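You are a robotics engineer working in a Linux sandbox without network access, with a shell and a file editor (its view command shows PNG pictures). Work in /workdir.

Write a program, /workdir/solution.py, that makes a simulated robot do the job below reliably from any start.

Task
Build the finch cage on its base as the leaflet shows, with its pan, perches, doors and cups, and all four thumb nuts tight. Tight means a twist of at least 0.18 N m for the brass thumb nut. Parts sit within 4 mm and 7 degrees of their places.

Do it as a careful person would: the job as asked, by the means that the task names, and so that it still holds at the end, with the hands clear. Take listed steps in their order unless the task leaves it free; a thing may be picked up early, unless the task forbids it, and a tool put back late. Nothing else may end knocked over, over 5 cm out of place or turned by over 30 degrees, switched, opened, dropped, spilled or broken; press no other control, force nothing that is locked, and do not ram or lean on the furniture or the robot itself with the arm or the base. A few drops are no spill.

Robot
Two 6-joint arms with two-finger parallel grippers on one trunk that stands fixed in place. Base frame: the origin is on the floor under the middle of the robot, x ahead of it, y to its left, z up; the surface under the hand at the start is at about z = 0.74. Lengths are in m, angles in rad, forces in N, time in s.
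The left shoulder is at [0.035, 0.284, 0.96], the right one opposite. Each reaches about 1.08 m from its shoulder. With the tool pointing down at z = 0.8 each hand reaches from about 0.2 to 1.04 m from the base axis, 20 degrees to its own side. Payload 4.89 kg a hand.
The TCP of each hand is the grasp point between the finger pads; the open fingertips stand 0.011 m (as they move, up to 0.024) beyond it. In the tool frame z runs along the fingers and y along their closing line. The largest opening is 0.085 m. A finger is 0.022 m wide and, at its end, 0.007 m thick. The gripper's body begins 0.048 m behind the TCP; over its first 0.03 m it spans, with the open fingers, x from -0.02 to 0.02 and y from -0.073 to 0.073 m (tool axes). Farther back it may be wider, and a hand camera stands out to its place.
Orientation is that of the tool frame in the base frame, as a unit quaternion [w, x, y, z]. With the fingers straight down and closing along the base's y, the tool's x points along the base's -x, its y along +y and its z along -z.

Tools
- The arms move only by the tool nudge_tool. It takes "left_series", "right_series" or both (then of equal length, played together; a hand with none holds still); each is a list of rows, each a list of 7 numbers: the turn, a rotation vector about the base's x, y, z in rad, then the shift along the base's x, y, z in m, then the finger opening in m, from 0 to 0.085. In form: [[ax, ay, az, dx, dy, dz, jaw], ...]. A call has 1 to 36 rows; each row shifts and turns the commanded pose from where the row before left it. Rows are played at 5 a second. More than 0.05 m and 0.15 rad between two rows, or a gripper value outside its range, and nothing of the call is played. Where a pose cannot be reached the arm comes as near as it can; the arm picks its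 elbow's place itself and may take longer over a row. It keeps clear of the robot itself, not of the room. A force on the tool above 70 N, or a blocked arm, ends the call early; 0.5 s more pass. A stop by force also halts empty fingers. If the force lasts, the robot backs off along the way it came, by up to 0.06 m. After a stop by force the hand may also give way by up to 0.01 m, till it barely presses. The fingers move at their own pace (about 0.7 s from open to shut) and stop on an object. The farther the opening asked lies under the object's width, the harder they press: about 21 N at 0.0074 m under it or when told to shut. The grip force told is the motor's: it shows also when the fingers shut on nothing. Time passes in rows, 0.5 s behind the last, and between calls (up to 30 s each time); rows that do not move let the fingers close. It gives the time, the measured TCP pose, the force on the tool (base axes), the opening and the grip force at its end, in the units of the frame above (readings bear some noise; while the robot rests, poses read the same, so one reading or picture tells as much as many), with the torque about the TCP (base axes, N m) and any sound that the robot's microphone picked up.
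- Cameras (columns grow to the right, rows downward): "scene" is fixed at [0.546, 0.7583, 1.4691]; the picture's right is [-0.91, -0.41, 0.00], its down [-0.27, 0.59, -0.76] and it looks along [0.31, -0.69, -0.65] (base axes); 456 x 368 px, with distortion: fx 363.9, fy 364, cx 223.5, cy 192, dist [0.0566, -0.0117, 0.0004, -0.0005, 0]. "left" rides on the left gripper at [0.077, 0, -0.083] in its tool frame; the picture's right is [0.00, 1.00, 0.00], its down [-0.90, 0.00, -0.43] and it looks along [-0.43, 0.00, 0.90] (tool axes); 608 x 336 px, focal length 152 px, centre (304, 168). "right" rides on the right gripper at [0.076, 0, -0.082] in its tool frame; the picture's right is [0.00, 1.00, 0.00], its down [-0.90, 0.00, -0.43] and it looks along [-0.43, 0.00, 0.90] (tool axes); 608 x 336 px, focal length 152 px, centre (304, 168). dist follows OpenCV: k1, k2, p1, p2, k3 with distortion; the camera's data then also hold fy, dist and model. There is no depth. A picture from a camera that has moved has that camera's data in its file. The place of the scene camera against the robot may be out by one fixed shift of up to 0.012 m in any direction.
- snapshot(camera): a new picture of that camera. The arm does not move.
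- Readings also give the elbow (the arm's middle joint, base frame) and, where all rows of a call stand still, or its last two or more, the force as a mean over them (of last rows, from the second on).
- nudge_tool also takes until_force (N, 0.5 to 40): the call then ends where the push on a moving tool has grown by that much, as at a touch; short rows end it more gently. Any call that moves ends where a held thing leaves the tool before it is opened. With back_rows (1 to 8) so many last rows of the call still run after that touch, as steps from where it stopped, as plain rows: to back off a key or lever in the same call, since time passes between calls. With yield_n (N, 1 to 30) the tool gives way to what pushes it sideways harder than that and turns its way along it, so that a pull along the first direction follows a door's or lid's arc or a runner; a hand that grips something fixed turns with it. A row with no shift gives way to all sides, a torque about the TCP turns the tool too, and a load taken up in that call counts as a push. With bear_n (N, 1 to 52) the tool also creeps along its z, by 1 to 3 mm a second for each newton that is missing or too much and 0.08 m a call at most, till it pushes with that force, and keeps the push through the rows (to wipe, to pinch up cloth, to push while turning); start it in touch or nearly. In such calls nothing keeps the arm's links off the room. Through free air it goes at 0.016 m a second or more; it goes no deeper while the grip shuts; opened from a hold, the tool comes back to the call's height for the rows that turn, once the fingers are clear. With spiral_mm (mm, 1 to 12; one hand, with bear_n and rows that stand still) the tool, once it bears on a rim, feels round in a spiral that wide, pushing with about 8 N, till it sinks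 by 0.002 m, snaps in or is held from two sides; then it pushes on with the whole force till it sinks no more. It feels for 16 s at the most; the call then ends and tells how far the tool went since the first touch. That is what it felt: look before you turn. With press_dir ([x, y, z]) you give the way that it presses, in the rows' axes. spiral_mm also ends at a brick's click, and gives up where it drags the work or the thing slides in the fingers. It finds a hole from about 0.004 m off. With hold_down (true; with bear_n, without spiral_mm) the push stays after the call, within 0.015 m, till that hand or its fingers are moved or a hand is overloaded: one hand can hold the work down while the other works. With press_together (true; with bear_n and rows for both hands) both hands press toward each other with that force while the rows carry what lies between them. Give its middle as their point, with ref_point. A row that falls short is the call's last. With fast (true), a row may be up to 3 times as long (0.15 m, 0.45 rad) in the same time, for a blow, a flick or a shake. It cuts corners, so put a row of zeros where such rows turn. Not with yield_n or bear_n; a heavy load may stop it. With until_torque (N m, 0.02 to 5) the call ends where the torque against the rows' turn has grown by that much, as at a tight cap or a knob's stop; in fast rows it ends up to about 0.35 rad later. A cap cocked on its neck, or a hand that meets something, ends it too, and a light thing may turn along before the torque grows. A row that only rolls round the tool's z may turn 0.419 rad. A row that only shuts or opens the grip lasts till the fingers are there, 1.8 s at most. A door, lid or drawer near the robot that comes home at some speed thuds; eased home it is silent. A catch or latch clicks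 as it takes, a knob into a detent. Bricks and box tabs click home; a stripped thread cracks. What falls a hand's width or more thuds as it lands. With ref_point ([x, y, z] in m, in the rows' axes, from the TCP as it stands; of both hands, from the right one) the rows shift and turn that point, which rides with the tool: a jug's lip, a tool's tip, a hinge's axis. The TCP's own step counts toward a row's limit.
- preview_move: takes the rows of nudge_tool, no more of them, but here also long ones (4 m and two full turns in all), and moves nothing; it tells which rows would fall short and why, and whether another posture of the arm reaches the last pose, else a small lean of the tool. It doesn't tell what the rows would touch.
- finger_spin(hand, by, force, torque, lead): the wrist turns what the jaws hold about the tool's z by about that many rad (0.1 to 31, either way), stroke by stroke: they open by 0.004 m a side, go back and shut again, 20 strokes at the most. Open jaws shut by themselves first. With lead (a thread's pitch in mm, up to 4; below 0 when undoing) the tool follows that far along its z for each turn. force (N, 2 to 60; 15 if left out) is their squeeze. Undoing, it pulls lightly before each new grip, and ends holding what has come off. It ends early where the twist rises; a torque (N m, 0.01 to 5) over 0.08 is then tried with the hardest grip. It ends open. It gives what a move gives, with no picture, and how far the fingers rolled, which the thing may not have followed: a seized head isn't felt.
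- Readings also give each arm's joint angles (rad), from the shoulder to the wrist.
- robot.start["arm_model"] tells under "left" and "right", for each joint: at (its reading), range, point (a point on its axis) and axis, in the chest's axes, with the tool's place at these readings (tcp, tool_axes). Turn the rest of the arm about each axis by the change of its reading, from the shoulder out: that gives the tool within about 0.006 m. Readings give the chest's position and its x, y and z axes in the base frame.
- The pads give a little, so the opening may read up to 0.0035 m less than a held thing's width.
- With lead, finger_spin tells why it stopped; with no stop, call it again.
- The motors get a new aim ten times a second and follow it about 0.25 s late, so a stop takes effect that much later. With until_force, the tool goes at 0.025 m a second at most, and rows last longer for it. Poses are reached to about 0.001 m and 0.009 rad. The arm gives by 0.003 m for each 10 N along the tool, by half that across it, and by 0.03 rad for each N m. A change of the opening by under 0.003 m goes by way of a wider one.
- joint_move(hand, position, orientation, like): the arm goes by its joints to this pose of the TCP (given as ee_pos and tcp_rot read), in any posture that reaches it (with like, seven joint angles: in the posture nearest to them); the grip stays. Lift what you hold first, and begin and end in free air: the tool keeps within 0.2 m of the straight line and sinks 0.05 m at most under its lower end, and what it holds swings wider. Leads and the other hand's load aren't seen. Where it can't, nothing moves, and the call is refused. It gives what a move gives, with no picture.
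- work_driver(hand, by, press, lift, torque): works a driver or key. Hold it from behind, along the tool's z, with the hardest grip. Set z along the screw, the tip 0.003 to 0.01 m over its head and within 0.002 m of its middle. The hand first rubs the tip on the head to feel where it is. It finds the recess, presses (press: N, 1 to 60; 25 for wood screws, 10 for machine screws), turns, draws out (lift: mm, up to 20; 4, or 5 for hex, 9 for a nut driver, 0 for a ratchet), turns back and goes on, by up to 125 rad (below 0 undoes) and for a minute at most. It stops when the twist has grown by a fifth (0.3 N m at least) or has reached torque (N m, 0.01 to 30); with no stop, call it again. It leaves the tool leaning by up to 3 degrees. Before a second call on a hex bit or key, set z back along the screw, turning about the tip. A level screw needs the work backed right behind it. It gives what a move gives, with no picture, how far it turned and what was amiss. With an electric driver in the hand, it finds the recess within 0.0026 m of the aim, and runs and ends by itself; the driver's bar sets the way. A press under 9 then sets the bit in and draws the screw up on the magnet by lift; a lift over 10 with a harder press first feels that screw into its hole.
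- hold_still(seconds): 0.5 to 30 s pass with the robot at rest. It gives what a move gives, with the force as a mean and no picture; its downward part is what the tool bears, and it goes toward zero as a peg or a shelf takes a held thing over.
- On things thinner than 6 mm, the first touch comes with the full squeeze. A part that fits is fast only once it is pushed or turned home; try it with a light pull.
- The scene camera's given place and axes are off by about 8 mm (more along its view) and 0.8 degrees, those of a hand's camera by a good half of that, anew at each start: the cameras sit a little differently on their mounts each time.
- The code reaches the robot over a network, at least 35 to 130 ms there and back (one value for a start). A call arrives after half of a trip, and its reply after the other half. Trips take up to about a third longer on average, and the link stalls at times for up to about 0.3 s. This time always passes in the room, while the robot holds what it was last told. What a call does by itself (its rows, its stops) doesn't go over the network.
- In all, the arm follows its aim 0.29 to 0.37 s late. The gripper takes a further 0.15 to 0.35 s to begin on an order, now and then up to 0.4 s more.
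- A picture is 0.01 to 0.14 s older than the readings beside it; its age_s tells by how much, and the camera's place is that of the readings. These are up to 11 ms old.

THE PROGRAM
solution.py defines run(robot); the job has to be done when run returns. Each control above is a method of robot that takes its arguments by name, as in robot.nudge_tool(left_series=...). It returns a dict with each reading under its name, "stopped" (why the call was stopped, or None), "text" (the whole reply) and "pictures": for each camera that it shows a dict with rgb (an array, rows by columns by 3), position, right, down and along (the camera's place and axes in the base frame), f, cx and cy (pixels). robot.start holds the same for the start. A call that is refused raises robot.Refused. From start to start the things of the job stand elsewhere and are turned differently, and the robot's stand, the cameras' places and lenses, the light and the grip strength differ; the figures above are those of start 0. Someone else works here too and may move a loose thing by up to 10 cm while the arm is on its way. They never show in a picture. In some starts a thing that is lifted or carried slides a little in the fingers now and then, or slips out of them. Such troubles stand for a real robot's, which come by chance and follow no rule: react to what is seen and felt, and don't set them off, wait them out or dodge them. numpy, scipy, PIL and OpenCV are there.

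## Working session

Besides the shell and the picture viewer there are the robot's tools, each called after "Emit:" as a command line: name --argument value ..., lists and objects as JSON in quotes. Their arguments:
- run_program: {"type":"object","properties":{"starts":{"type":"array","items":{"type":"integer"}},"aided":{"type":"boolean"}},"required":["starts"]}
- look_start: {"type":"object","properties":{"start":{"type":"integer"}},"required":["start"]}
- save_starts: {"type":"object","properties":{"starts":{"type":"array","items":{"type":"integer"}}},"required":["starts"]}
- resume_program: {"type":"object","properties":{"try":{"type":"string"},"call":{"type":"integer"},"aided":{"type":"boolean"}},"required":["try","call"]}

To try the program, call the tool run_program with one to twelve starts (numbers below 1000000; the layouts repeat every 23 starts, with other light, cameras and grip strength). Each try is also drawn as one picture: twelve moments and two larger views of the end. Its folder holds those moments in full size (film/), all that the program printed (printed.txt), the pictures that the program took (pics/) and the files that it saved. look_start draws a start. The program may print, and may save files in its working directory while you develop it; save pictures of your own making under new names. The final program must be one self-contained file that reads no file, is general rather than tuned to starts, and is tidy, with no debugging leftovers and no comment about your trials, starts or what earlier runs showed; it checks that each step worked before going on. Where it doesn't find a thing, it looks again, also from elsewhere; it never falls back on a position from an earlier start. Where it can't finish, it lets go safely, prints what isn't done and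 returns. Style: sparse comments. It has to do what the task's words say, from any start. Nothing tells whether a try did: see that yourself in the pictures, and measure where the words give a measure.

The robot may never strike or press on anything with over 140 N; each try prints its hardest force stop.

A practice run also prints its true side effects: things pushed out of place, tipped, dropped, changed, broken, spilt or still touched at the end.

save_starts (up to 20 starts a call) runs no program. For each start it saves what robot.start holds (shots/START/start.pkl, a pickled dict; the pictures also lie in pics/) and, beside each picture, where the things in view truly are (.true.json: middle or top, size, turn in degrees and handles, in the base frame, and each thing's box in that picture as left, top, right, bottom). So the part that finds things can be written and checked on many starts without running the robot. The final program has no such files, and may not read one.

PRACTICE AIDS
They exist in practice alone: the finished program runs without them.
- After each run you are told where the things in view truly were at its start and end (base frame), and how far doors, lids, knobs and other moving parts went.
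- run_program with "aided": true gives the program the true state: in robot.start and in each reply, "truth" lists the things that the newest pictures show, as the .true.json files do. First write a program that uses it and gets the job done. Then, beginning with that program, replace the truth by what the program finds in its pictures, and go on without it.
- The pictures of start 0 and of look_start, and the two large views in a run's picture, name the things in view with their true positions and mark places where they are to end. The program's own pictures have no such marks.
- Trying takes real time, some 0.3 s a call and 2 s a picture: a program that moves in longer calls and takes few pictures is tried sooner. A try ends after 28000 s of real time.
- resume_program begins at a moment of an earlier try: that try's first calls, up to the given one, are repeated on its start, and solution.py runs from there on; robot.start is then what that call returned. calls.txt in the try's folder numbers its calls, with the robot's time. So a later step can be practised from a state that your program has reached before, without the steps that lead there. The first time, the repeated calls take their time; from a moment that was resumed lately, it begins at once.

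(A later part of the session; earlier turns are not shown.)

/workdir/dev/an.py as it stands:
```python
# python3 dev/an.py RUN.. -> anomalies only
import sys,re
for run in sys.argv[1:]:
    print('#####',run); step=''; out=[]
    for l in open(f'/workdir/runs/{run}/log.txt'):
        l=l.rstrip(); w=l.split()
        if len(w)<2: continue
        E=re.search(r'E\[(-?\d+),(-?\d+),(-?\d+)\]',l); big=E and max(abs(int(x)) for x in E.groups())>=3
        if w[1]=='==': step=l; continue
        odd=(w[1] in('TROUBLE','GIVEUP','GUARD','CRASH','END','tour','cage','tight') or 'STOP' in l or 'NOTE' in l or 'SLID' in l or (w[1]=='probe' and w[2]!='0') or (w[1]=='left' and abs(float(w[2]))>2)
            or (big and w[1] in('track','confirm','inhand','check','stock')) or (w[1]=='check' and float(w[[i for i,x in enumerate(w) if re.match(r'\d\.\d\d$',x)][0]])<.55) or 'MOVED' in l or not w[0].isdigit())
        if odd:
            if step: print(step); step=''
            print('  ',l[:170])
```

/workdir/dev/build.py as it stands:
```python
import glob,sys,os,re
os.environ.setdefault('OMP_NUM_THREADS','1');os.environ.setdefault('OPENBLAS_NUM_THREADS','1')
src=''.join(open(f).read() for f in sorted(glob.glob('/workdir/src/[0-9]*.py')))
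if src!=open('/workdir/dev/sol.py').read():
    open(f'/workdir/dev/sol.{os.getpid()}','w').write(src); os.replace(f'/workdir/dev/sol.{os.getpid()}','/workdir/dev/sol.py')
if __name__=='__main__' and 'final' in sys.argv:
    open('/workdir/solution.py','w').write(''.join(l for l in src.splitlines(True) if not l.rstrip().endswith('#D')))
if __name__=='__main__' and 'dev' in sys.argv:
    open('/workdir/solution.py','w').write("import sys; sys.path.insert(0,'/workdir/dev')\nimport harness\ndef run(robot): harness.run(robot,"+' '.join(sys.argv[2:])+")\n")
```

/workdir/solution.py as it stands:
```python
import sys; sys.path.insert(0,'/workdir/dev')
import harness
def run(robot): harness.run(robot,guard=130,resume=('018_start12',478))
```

```bash
cd /workdir; cut -c1-170 runs/019_start12/log.txt; cat /tmp/stock.txt
```

```text
478 == rear left thumb nut 0s cpu2
479   mv 931s r 14  [-241.7 -330.6 308.9] e [-0.4 -3.2 0.2] 0.31 F [-0.7 -0.9 -1.2] w26.9 
480   mv 935s l 13  [66.9 267.6 54.6] e [-3.7 0.4 0.7] 0.26 F [-0.1 0.1 0.6] w59.8 
482   mv 940s l 21  [62.6 205.5 82.0] e [3.5 0.0 -0.5] 0.39 F [0.3 -0.4 -0.6] w59.8 
483 track thumb nut 0.83[58,211,9]t1
483 pick thumb nut left 1.58 at[6.5 0.0 28.1] z[-0.5 0.0 -0.9] skew0 open40 world z[0.3 -0.4 -0.9] x[0.5 -0.7 0.5]
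484   mv 947s l 29  [40.8 235.4 72.6] e [-0.0 -0.2 -0.1] 0.27 F [0.5 -0.3 0.2] w39.5 
485 confirm 0.81 True 0.80[58,211,9]t1
486   mv 950s l 10 uf4 [54.0 214.8 29.4] e [-0.9 -0.9 0.2] 0.33 F [-0.1 1.0 -0.1] w39.5 
487   mv 951s l 1  [54.0 214.8 29.7] e [0.0 0.0 0.3] 0.50 F [0.3 0.4 0.9] w25.0 
488   mv 953s l 5  [53.2 215.7 68.8] e [-0.8 0.9 -0.9] 0.00 F [-0.5 -0.1 -0.3] w25.0 
488 gripforce 26.10
488 put rear left thumb nut left tool z [0.5 0.0 -0.9] x [0.9 0.0 0.5]
490   mv 963s l 43  [59.5 99.1 241.1] e [0.9 -0.9 -0.5] 0.29 F [-0.2 0.4 0.4] w25.0 
491   mv 969s r 22  [25.0 4.1 357.6] e [0.7 2.0 1.7] 0.30 F [-0.9 -0.2 -0.6] w59.8 
493 inhand 2 0.80 [-0.3 0.0 -0.4 -0.0 -0.0 -0.0]  0.78 [0.4 0.0 -1.4 -0.0 -0.2 -0.0] [65,99,221]t0
493 base 0.68 0.76 [-1.4 -0.6 -0.0]
494   mv 971s l 4 uf3 [58.8 99.6 223.5] e [-0.2 -0.5 0.2] 0.28 F [-0.7 0.3 -0.7] w25.0 
495   mv 972s l 1  [58.8 101.3 223.5] e [-0.2 1.2 0.2] 0.28 F [0.7 -1.0 -1.1] w25.0 
496   mv 974s l 7 uf2.5 [59.0 101.2 217.5] e [-0.1 1.1 2.6] 0.33 F [2.5 1.9 -2.6] w25.0 F!
496 probe 0 1.81 [65,101,197]t0
496 left 1.19
497   mv 975s l 1 uo0.2 [58.9 101.8 217.8] e [-0.3 -0.2 0.3] 0.10 F [1.1 2.3 -5.0] w25.0 
498   mv 976s l 1  [59.0 101.8 217.8] e [0.1 0.0 0.0] 0.00 F [-0.2 0.2 -0.9] w36.5 
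499   mv 978s l 5  [35.7 105.8 262.2] e [1.3 0.4 1.0] 0.00 F [-0.1 0.0 -0.1] w36.5 
499 sweep left 17 [0.5 0.4 -0.8]
500   mv 983s r 22  [-241.2 -326.6 308.2] e [0.1 0.8 -0.5] 0.31 F [0.3 -0.1 -0.7] w59.8 
501   mv 991s l 33  [57.2 95.3 240.5] e [-1.8 1.1 2.1] 0.29 F [-0.4 -0.2 -0.2] w36.5 
502   mv 992s l 5 uf4 [58.7 93.5 216.0] e [-0.3 -0.7 -0.4] 0.21 F [0.0 0.2 0.4] w36.5 
503   mv 994s l 1  [58.6 93.9 216.2] e [-0.1 0.4 0.2] 0.11 F [-3.1 3.1 0.5] w25.5 
505   mv 997s l 1  [64.3 109.6 216.3] e [0.0 0.1 0.0] 0.09 F [-0.2 0.3 0.1] w36.5 
506   mv 998s l 3  [65.1 109.1 240.6] e [0.8 -0.5 -0.7] 0.11 F [-0.1 -0.2 0.4] w36.5 
506 CRASH Traceback (most recent call last):
  File "/workdir/dev/harness.py", line 80, in run
    else: b.build()
          ~~~~~~~^^
  File "/workdir/dev/sol.py", line 1864, in build
    self.add(seats)
    ~~~~~~~~^^^^^^^
  File "/workdir/dev/sol.py", line 1889, in add
    self.tighten(seat)
    ~~~~~~~~~~~~^^^^^^
  File "/workdir/dev/sol.py", line 1993, in tighten
    snug = self.play(hand, stroke[:0:-3][::-1], fast=True, until_torque=SNUG)
  File "/workdir/dev/sol.py", line 1419, in play
    log_move(self, hand, path, reply, options)  #D
    ~~~~~~~~^^^^^^^^^^^^^^^^^^^^^^^^^^^^^^^^^^
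  File "/workdir/dev/harness.py", line 16, in log_move
    log('  mv',f"{NOW[0]:.0f}s",h.name[0],len(path)-1,''.join(k[0]+k[-5]+str(v) for k,v in opt.items() if k!='yield_n'),at(inv(C)@h.T)*1e3,'e',(at(h.T)-at(path[-1]))*1e3,
                                                      ~~~~~~~^^^^^^^^^^^^^^^^^^^^^^^^^^^^^^^^^^^^^^^^^^^^^^^^^^^^^^^^^^
  File "/workdir/dev/harness.py", line 16, in <genexpr>
    log('  mv',f"{NOW[0]:.0f}s",h.name[0],len(path)-1,''.join(k[0]+k[-5]+str(v) for k,v in opt.items() if k!='yield_n'),at(inv(C)@h.T)*1e3,'e',(at(h.T)-at(path[-1]))*1e3,
                                                                   ~^^^^
IndexError: string index out of range

506 END 998s cpu4 mem154 missing ['rear left thumb nut', 'rear right thumb nut']
017_start10 53s [ 0.21 -0.33 -0.69] [ 0.19 -0.21  0.93] ['door off 30 t9/90']
017_start11 50s [-0.2   0.49 -0.57] [ 0.18 -0.24  2.02] []
017_start15 54s [ 0.99 -1.03 -0.48] [ 0.16 -0.51  0.87] []
016_start8 35s [-0.33  0.26 -0.98] [-0.14 -0.28  1.12] ['door off 9 t93/60', 'yellow cup off 5 t0/0']
018_start16 27s [ 0.15 -0.25 -0.26] [ 0.3  -0.39  0.9 ] []
016_start2 43s [-0.43  0.27 -0.87] [ 0.15 -0.2   1.19] ['door off 20 t100/42']
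007_start5 52s [ 0.95 -1.07 -0.61] [ 0.07 -0.37  0.29] []
007_start9 46s [ 0.15 -0.24 -0.08] [ 0.13 -0.32  0.81] ['door off 3 t66/60']
007_start13 45s [ 0.02 -0.97 -0.04] [ 0.04 -0.27  1.57] ['end off 12 t34/90']
007_start18 40s [-0.55 -0.29 -0.88] [ 0.01 -0.13  2.08] ['end off 411 t61/50']
007_start21 44s [ 0.21 -0.39 -0.28] [ 0.18 -0.17  0.43] []
007_start22 42s [-0.25  0.45 -1.12] [ 0.13 -0.15  1.74] ['post off 4 t0/0', 'door off 7 t56/60']
016_start0 43s [-0.24  0.   -0.77] [-0.04 -0.28  1.32] []
007_start1 40s [ 0.71  0.27 -0.77] [ 0.22 -0.26  0.42] ['perch off 4 t0/90']
007_start3 45s [ 0.11  0.08 -0.93] [ 0.21 -0.28  1.49] []
007_start4 41s [ 0.7   0.06 -0.5 ] [ 0.19 -0.32  0.35] []
016_start6 46s [ 0.48 -0.06 -0.26] [ 0.1  -0.35  0.8 ] []
007_start7 43s [ 0.36  0.31 -0.5 ] [ 0.28 -0.31  0.59] []
017_start12 45s [ 0.16 -0.78 -0.43] [ 0.04 -0.43  0.71] []
007_start14 50s [ 0.18 -0.57 -0.5 ] [-0.04 -0.17  1.09] ['yellow cup off 4 t0/0']
007_start17 47s [ 0.88 -0.8  -0.14] [-0.02 -0.22  0.77] []
018_start19 44s [-0.08 -0.22 -0.68] [-0.01 -0.26  1.73] []
018_start20 45s [-0.07  0.5  -1.2 ] [ 0.29 -0.13  1.31] []
```

```bash
cd /workdir/dev; sed -i "s/k\[0\]+k\[-5\]+str(v)/k[0]+k[-5:][0]+str(v)/" harness.py; python3 build.py dev "guard=130,resume=('018_start12',478)"
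```

```text
(no output)
```

Emit:
resume_program --try "018_start12" --call 478 --aided true

```text
start 12: the program ran to its end; ended at 1520 s after 334 calls; force stops 0; side effects: fc nut2 is still touched; picture: runs/020_start12/film.png
truly, at the start (base frame, m): zinc sand pan middle [0.695, -0.05, 0.763], turned -90.0 degrees; grooved post middle [0.865, 0.175, 0.824], turned -90.0 degrees; grooved post middle [0.865, -0.275, 0.824], turned -90.0 degrees; grooved post middle [0.865, 0.237, 0.824], turned -90.0 degrees; grooved post middle [0.865, -0.337, 0.824], turned -90.0 degrees; cage front middle [0.953, 0.283, 0.821], turned -90.0 degrees; cage back middle [1.021, 0.283, 0.821], turned 90.0 degrees; ringed cage end middle [0.773, 0.332, 0.772], turned -143.0 degrees; yellow seed cup middle [0.851, 0.113, 0.771], turned 58.0 degrees; sliding mesh door middle [0.779, 0.219, 0.763], turned 164.0 degrees; wooden perch middle [0.704, -0.315, 0.769], turned 0.0 degrees; ringed cage end middle [0.75, -0.466, 0.77], turned 93.0 degrees; blue water cup middle [0.896, -0.467, 0.771], turned -22.0 degrees; sliding mesh door middle [0.641, 0.209, 0.763], turned -121.0 degrees; wooden perch middle [0.769, -0.315, 0.769], turned 0.0 degrees; cage roof middle [1.08, -0.405, 0.776], turned -164.0 degrees
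truly, at the end (base frame, m): zinc sand pan middle [0.828, -0.053, 0.769], turned -90.0 degrees; grooved post middle [0.926, 0.049, 0.854], turned 180.0 degrees; grooved post middle [0.926, -0.151, 0.854], turned 0.0 degrees; grooved post middle [0.795, 0.05, 0.854], turned -95.0 degrees; grooved post middle [0.795, -0.151, 0.854], turned -83.0 degrees; cage front middle [0.796, -0.052, 0.855], turned -90.0 degrees; cage back middle [0.92, -0.052, 0.855], turned 90.0 degrees; ringed cage end middle [0.862, 0.073, 0.855], turned 180.0 degrees; yellow seed cup middle [0.851, 0.113, 0.771], turned 58.0 degrees; sliding mesh door middle [0.742, 0.003, 0.76], turned -90.0 degrees; wooden perch middle [0.859, -0.007, 0.883], turned 90.0 degrees; ringed cage end middle [0.862, -0.175, 0.855], turned -1.0 degrees; blue water cup middle [0.896, -0.467, 0.771], turned -22.0 degrees; sliding mesh door middle [0.78, -0.098, 0.822], turned -90.0 degrees; wooden perch middle [0.863, -0.097, 0.883], turned 90.0 degrees; cage roof middle [0.86, -0.051, 0.95], turned -90.0 degrees
Trying again: the rear right thumb nut does not get tight.
Trying again: no hand can get at the thumb nut.
Trying again: the rear right thumb nut would not go in.
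```

```bash
cd /workdir; wc -l src/*.py; python3 dev/an.py 020_start12 | head -60
```

```text
  206 src/10_geom.py
  145 src/20_shape.py
  287 src/30_vision.py
  198 src/40_parts.py
   86 src/41_grips.py
  136 src/42_kinds.py
  174 src/45_find.py
  250 src/50_rig.py
  165 src/60_scout.py
  195 src/70_handle.py
  198 src/80_build.py
 2040 total
##### 020_start12
478 == rear left thumb nut 0s cpu1
   499 probe 1 -0.01 [64,100,199]t0
   503 probe 2 -1.11 [66,99,200]t0
   506 probe 3 0.59 [65,101,198]t0
   512 probe 4 1.69 [65,101,197]t0
   587 tight at -0.72
591 == rear right thumb nut 1161s cpu4
   605 inhand 2 0.54 [-6.3 0.0 6.2 0.0 0.2 0.0] SLID 0.68 [-6.3 0.0 6.2 0.0 0.2 0.0] [71,-93,218]t0
   616 TROUBLE the rear right thumb nut does not get tight
616 == rear right thumb nut 1220s cpu5
   672 tour 0.51[11,151,16]t84E[-54,50,-174] 0.42[-210,-240,10]t88E[2,1,3] 0.37[-235,-128,12]t85E[-26,112,4] 0.34[27,160,17]t99E[-39,60,-172]
   677 track thumb nut 0.39[10,153,16]t80E[-55,51,-174]
   681 track thumb nut 0.00[-70,128,14]t95E[-136,26,-175]
   686 track thumb nut 0.55[-209,-237,8]t92E[-273,-337,-181]
   690 track thumb nut 0.44[-237,-130,8]t86E[-1,-3,0]
   695 track thumb nut 0.18[12,151,15]t83E[-53,49,-175]
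   699 track thumb nut 0.00[-45,134,11]t80E[-111,35,-179]
   708 TROUBLE no hand can get at the thumb nut
708 == rear right thumb nut 1388s cpu22
   721 inhand 2 0.53 [-2.0 0.0 2.0 0.0 4.3 -0.4] SLID 0.70 [-2.0 0.0 2.0 0.0 4.3 -0.4] [67,-98,220]t4
   727 probe 1 0.52 [64,-100,198]t0
   730 probe 2 0.92 [65,-102,198]t0
   733 probe 3 0.52 [65,-100,198]t0
   736 inhand 2 0.53 [-2.1 0.0 2.6 0.0 3.3 -0.4] SLID 0.68 [-2.1 0.0 2.6 0.0 3.3 -0.4] [65,-100,203]t1
   738 probe 4 0.81 [66,-100,198]t0
   742 probe 5 1.01 [66,-100,198]t0
   746 probe 6 0.91 [64,-101,198]t0
   749 probe 7 0.91 [64,-99,198]t0
   753 probe 8 1.31 [65,-101,198]t0
   756 inhand 2 0.54 [-1.8 0.0 2.3 0.1 3.4 -0.4] SLID 0.74 [-1.8 0.0 2.3 0.1 3.4 -0.4] [65,-101,204]t1
   758 probe 9 1.20 [66,-100,198]t0
   762 probe 10 0.70 [63,-99,198]t0
   766 probe 11 1.20 [65,-101,198]t0
   770 probe 12 0.80 [65,-99,198]t0
   774 probe 13 1.00 [67,-100,198]t0
   777 inhand 2 0.51 [-2.0 0.0 2.6 0.1 3.3 -0.4] SLID 0.73 [-2.0 0.0 2.6 0.1 3.3 -0.4] [68,-99,204]t0
   778 TROUBLE the rear right thumb nut would not go in
778 == rear right thumb nut 1477s cpu25
   783 inhand 2 0.49 [-1.8 0.0 2.0 0.1 3.7 -0.4] SLID 0.70 [-1.8 0.0 2.0 0.1 3.7 -0.4] [66,-100,221]t1
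   790 probe 1 0.74 [63,-101,198]t0
   793 probe 2 0.64 [65,-101,198]t0
   797 probe 3 0.84 [65,-100,198]t0
   800 inhand 2 0.50 [-1.7 0.0 2.7 0.1 3.1 -0.4] SLID 0.71 [-1.7 0.0 2.7 0.1 3.1 -0.4] [65,-100,203]t1
   803 probe 4 1.29 [65,-99,198]t0
   806 probe 5 1.19 [66,-100,198]t0
   810 probe 6 1.19 [64,-101,198]t0
   812 GUARD
   812 END 1520s cpu26 mem255 missing ['rear right thumb nut', 'front left thumb nut']
```

```bash
cd /workdir; cat src/80_build.py
```

```text
# ---------------------------------------------------------------- building

PITCH = 0.001
SNUG, TIGHT = 0.2, 0.28
SWEEP_STEP = 8


class Builder(Handler):
    def __init__(self, robot):
        super().__init__(robot)
        self.steps = leaflet()
        self.seats = sum(self.steps, [])

    def build(self):
        for step in self.steps:
            patience = 4 + 2 * len(step)
            while seats := [seat for seat in step if not seat.done]:
                checkpoint(self, seats)  #D
                try:
                    self.add(seats)
                except Trouble as trouble:
                    log("TROUBLE", trouble)  #D
                    patience -= 1
                    if not patience:
                        raise
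                    print(f"Trying again: {trouble}.")

    def add(self, seats):
        """Fills one of these seats."""
        seat = next((seat for seat in seats if seat.part), None)
        if seat is None:
            hand = next((hand for hand in self.hands if hand.held), None) or self.pick_up(seats)
            for _ in range(3):
                costs = [self.berths(hand, hand.held, seat, inv(hand.grip)[None], np.array([hand.width]), 0.3)[0]
                         for seat in seats]
                if hand.hold["firm"] and np.isfinite(costs).any():
                    break
                hand = self.hand_over(hand, seats)
            else:
                raise Trouble(f"no good grip on the {hand.held.kind.name}")
            k, twin = np.unravel_index(np.argmin(costs + FAR_SEAT_COST * np.arange(len(seats))[:, None]), np.shape(costs))
            seat = seats[k]
            self.put_in(hand, seat, seat.kind.twins[twin])
        if seat.kind is NUT:
            self.tighten(seat)
        self.check(seat)
        seat.done = True

    def put_in(self, hand, seat, twin):
        part, R = hand.held, self.cage[:3, :3]
        way = R @ seat.way
        across = np.array([np.cross(way, R[:, 1]), R[:, 1]])

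        def home():
            return self.target(seat) @ twin @ inv(hand.grip)

        def to_go():
            return (at(home()) - at(hand.T)) @ way

        def take_measure():
            views = self.snap_both()
            self.measure(hand, views)
            self.follow_base(views)
            if seat.host:
                host = seat.host.part
                pivot = shift(host.kind.centre(host.T))
                host.T = fit(views, host.kind, host.T, self.placed(host), 0.8 * host.kind.play, pivot, 3)[1]

        log("put", seat.name, hand.name, "tool z", home()[:3, 2], "x", home()[:3, 0])  #D
        hover = shift(R @ seat.hover)
        self.park(hand.other)
        self.go(hand, hover @ home())
        self.watch(hand, [home(), backed(home(), APPROACH), shift(-seat.run / 2 * way) @ home()])
        take_measure()
        if np.isinf(self.berths(hand, part, seat, (twin @ inv(hand.grip))[None], np.array([hand.width]), 0)[0, 0]):
            raise Trouble(f"the {part.kind.name} has shifted in the fingers")
        brim, short = 0, 0.004
        for k, aside in enumerate(seat.probes @ across):
            mouth = shift(aside + (brim - seat.run - 0.004) * way) @ home()
            self.feel(hand, mouth, 3, 0.005)
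            if norm(across @ (at(hand.T) - at(mouth))) > 0.4 * seat.slop:
                self.slide(hand, mouth, yield_n=30)
            self.feel(hand, shift((seat.catch + 0.007) * way) @ mouth, 2.5, 0.0013)
            depth = seat.run - to_go()
            log("probe", k, depth * 1e3, show(self, part.kind, 0, hand.T @ hand.grip)[4:])  #D
            if depth > brim + seat.catch:
                for force in (4, 8):
                    if to_go() + brim > 0.0015:
                        self.feel(hand, shift(aside * (1 if seat.thread else 0.5) + 0.002 * way) @ home(), force, 0.005)
                log("left", to_go() * 1e3)  #D
                if to_go() + brim < short:
                    break
                short += 0.004
            elif seat.thread:
                brim = min(brim, depth + 0.0004)
            self.slide(hand, shift(min(to_go() - seat.run - 0.005, -0.003) * way) @ hand.T, 0.01, yield_n=30)
            if k % 5 == 3 or part.kind.size > 0.06:
                if seat.host:
                    self.slide(hand, hover @ home())
                take_measure()
                brim = 0
        else:
            self.slide(hand, hover @ home())
            raise Trouble(f"the {seat.name} would not go in")
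        if seat.kind is NUT:
            self.play(hand, self.sweep(hand, seat, inv(self.target(seat)) @ hand.T[None], True)[1:], until_torque=SNUG)
        part.T, part.built, seat.part = self.target(seat), True, part
        self.let_go(hand)

    def check(self, seat):
        """Makes sure that the part sits in its place, from nearer by if the first look leaves a doubt."""
        part, kind, target = seat.part, seat.kind, self.target(seat)
        for look in (self.snap_both, lambda: self.look(kind.points(target), 2)):
            score, T = fit(look(), kind, target, self.placed(part), kind.play, shift(kind.centre(target)), 3)
            log("check", seat.name, score, (kind.centre(T) - kind.centre(target)) * 1e3, rotvec(T @ inv(target)) / DEG, show(self, kind, 0, target)[4:])  #D
            if score > LIKELY and norm(kind.centre(T) - kind.centre(target)) < 0.004:
                return
        seat.vacate()
        raise Trouble(f"the {seat.name} is not in its place")

    def sweep(self, hand, seat, tools, from_here=False):
        """The longest clockwise swing about the nut's stud that one of these tool poses on it allows."""
        T = self.target(seat) @ rot(Z, -np.arange(0, 360, SWEEP_STEP)) @ tools[:, None]
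        opening = NUT_WIDTH + RELEASE
        world = self.world(hand, seat.part, other_at=None if from_here else hand.other.rest)
        free = hand.effort([(T, opening), (shift(0.02 * Z) @ T, opening)], world) < 2.5
        joints = solve_arm(hand.side, T)[0]
        joined = free & np.roll(free, -1, 1) & (abs(np.roll(joints, -1, 1) - joints).max(-1) < 0.45)
        steps = sum(np.cumprod([np.roll(joined, -k, 1) for k in range(T.shape[1] - 1)], 0))
        k, first = (0, 0) if from_here else np.unravel_index(steps.argmax(), steps.shape)
        return np.roll(T[k], -first, 0)[:max(steps[k, first], 1) + 1]

    def tighten(self, seat):
        """Runs the nut down its stud stroke by stroke, then twists it tight."""
        width = NUT_WIDTH
        tools = shift((0.0012 - seat.proud) * Z) @ nut_grips()[0]["tool"][::2]
        sweep, hand = max(((self.sweep(h, seat, tools), h) for h in self.hands), key=lambda s: len(s[0]))
        log("sweep", hand.name, len(sweep), sweep[0, :3, 2])  #D
        self.park(hand.other)
        self.go(hand, shift((max(seat.proud, 0) + 0.022) * Z) @ sweep[0], width + RELEASE)
        self.feel(hand, shift(max(seat.proud, 0) * Z) @ sweep[0], 4, 0.005)
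        sink = np.arange(len(sweep)) * SWEEP_STEP / 360 * PITCH
        try:
            while seat.proud > -4 * PITCH:
                stroke = shift(np.maximum(seat.proud - sink, 0)[:, None] * Z) @ sweep
                self.set_jaw(hand, width - SQUEEZE)
                if not feels_like(hand.width, width):
                    break
                snug = self.play(hand, stroke[:0:-3][::-1], fast=True, until_torque=SNUG)
                reached = apart(stroke, hand.T)[1].argmin()
                seat.proud -= max(sink[reached], 0.1 * PITCH)
                back = shift(max(seat.proud, 0) * Z) @ sweep[:reached + 1:3][::-1]
                self.play(hand, [hand.T, *back], width + RELEASE, fast=True)
                if snug and self.twist_tight(hand, back[-1], at(seat.part.T), width):
                    log("tight at", seat.proud * 1e3)  #D
                    seat.proud = 0
                    seat.part.T = self.target(seat)
                    return
            seat.vacate()
            raise Trouble(f"the {seat.name} does not get tight")
        finally:
            self.set_jaw(hand, width + RELEASE)
            self.slide(hand, shift(0.025 * Z) @ hand.T, 0.012)

    def twist_tight(self, hand, start, stud, width):
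        self.slide(hand, start, yield_n=30)
        self.set_jaw(hand, width - SQUEEZE)
        for torque in (TIGHT, SNUG + 0.02):
            before = hand.T
            stopped = self.play(hand, about(stud, rot(Z, -np.arange(1.5, 21, 1.5))) @ hand.T, until_torque=torque)
            log("twist", torque, stopped, apart(before, hand.T)[1] / DEG, hand.torque * 100)  #D
        if stopped and apart(before, hand.T)[1] < 6 * DEG:
            return True
        self.play(hand, [hand.T, *between(hand.T, start, ROW_STEP, ROW_SWING)], width + RELEASE)
        return False

    def withdraw(self):
        for hand in sorted(self.hands, key=lambda hand: hand.held is None):
            try:
                if hand.held:
                    self.set_down(hand)
                self.park(hand)
            except Trouble as trouble:
                print(f"While withdrawing: {trouble}.")


def run(robot):
    builder = Builder(robot)
    try:
        builder.survey()
        builder.build()
    except Trouble as trouble:
        print(f"Giving up: {trouble}.")
    builder.withdraw()
    missing = [seat.name for seat in builder.seats if not seat.done]
    print("Not done: " + ", ".join(missing) + "." if missing else "The cage is built and its nuts are tight.")
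```

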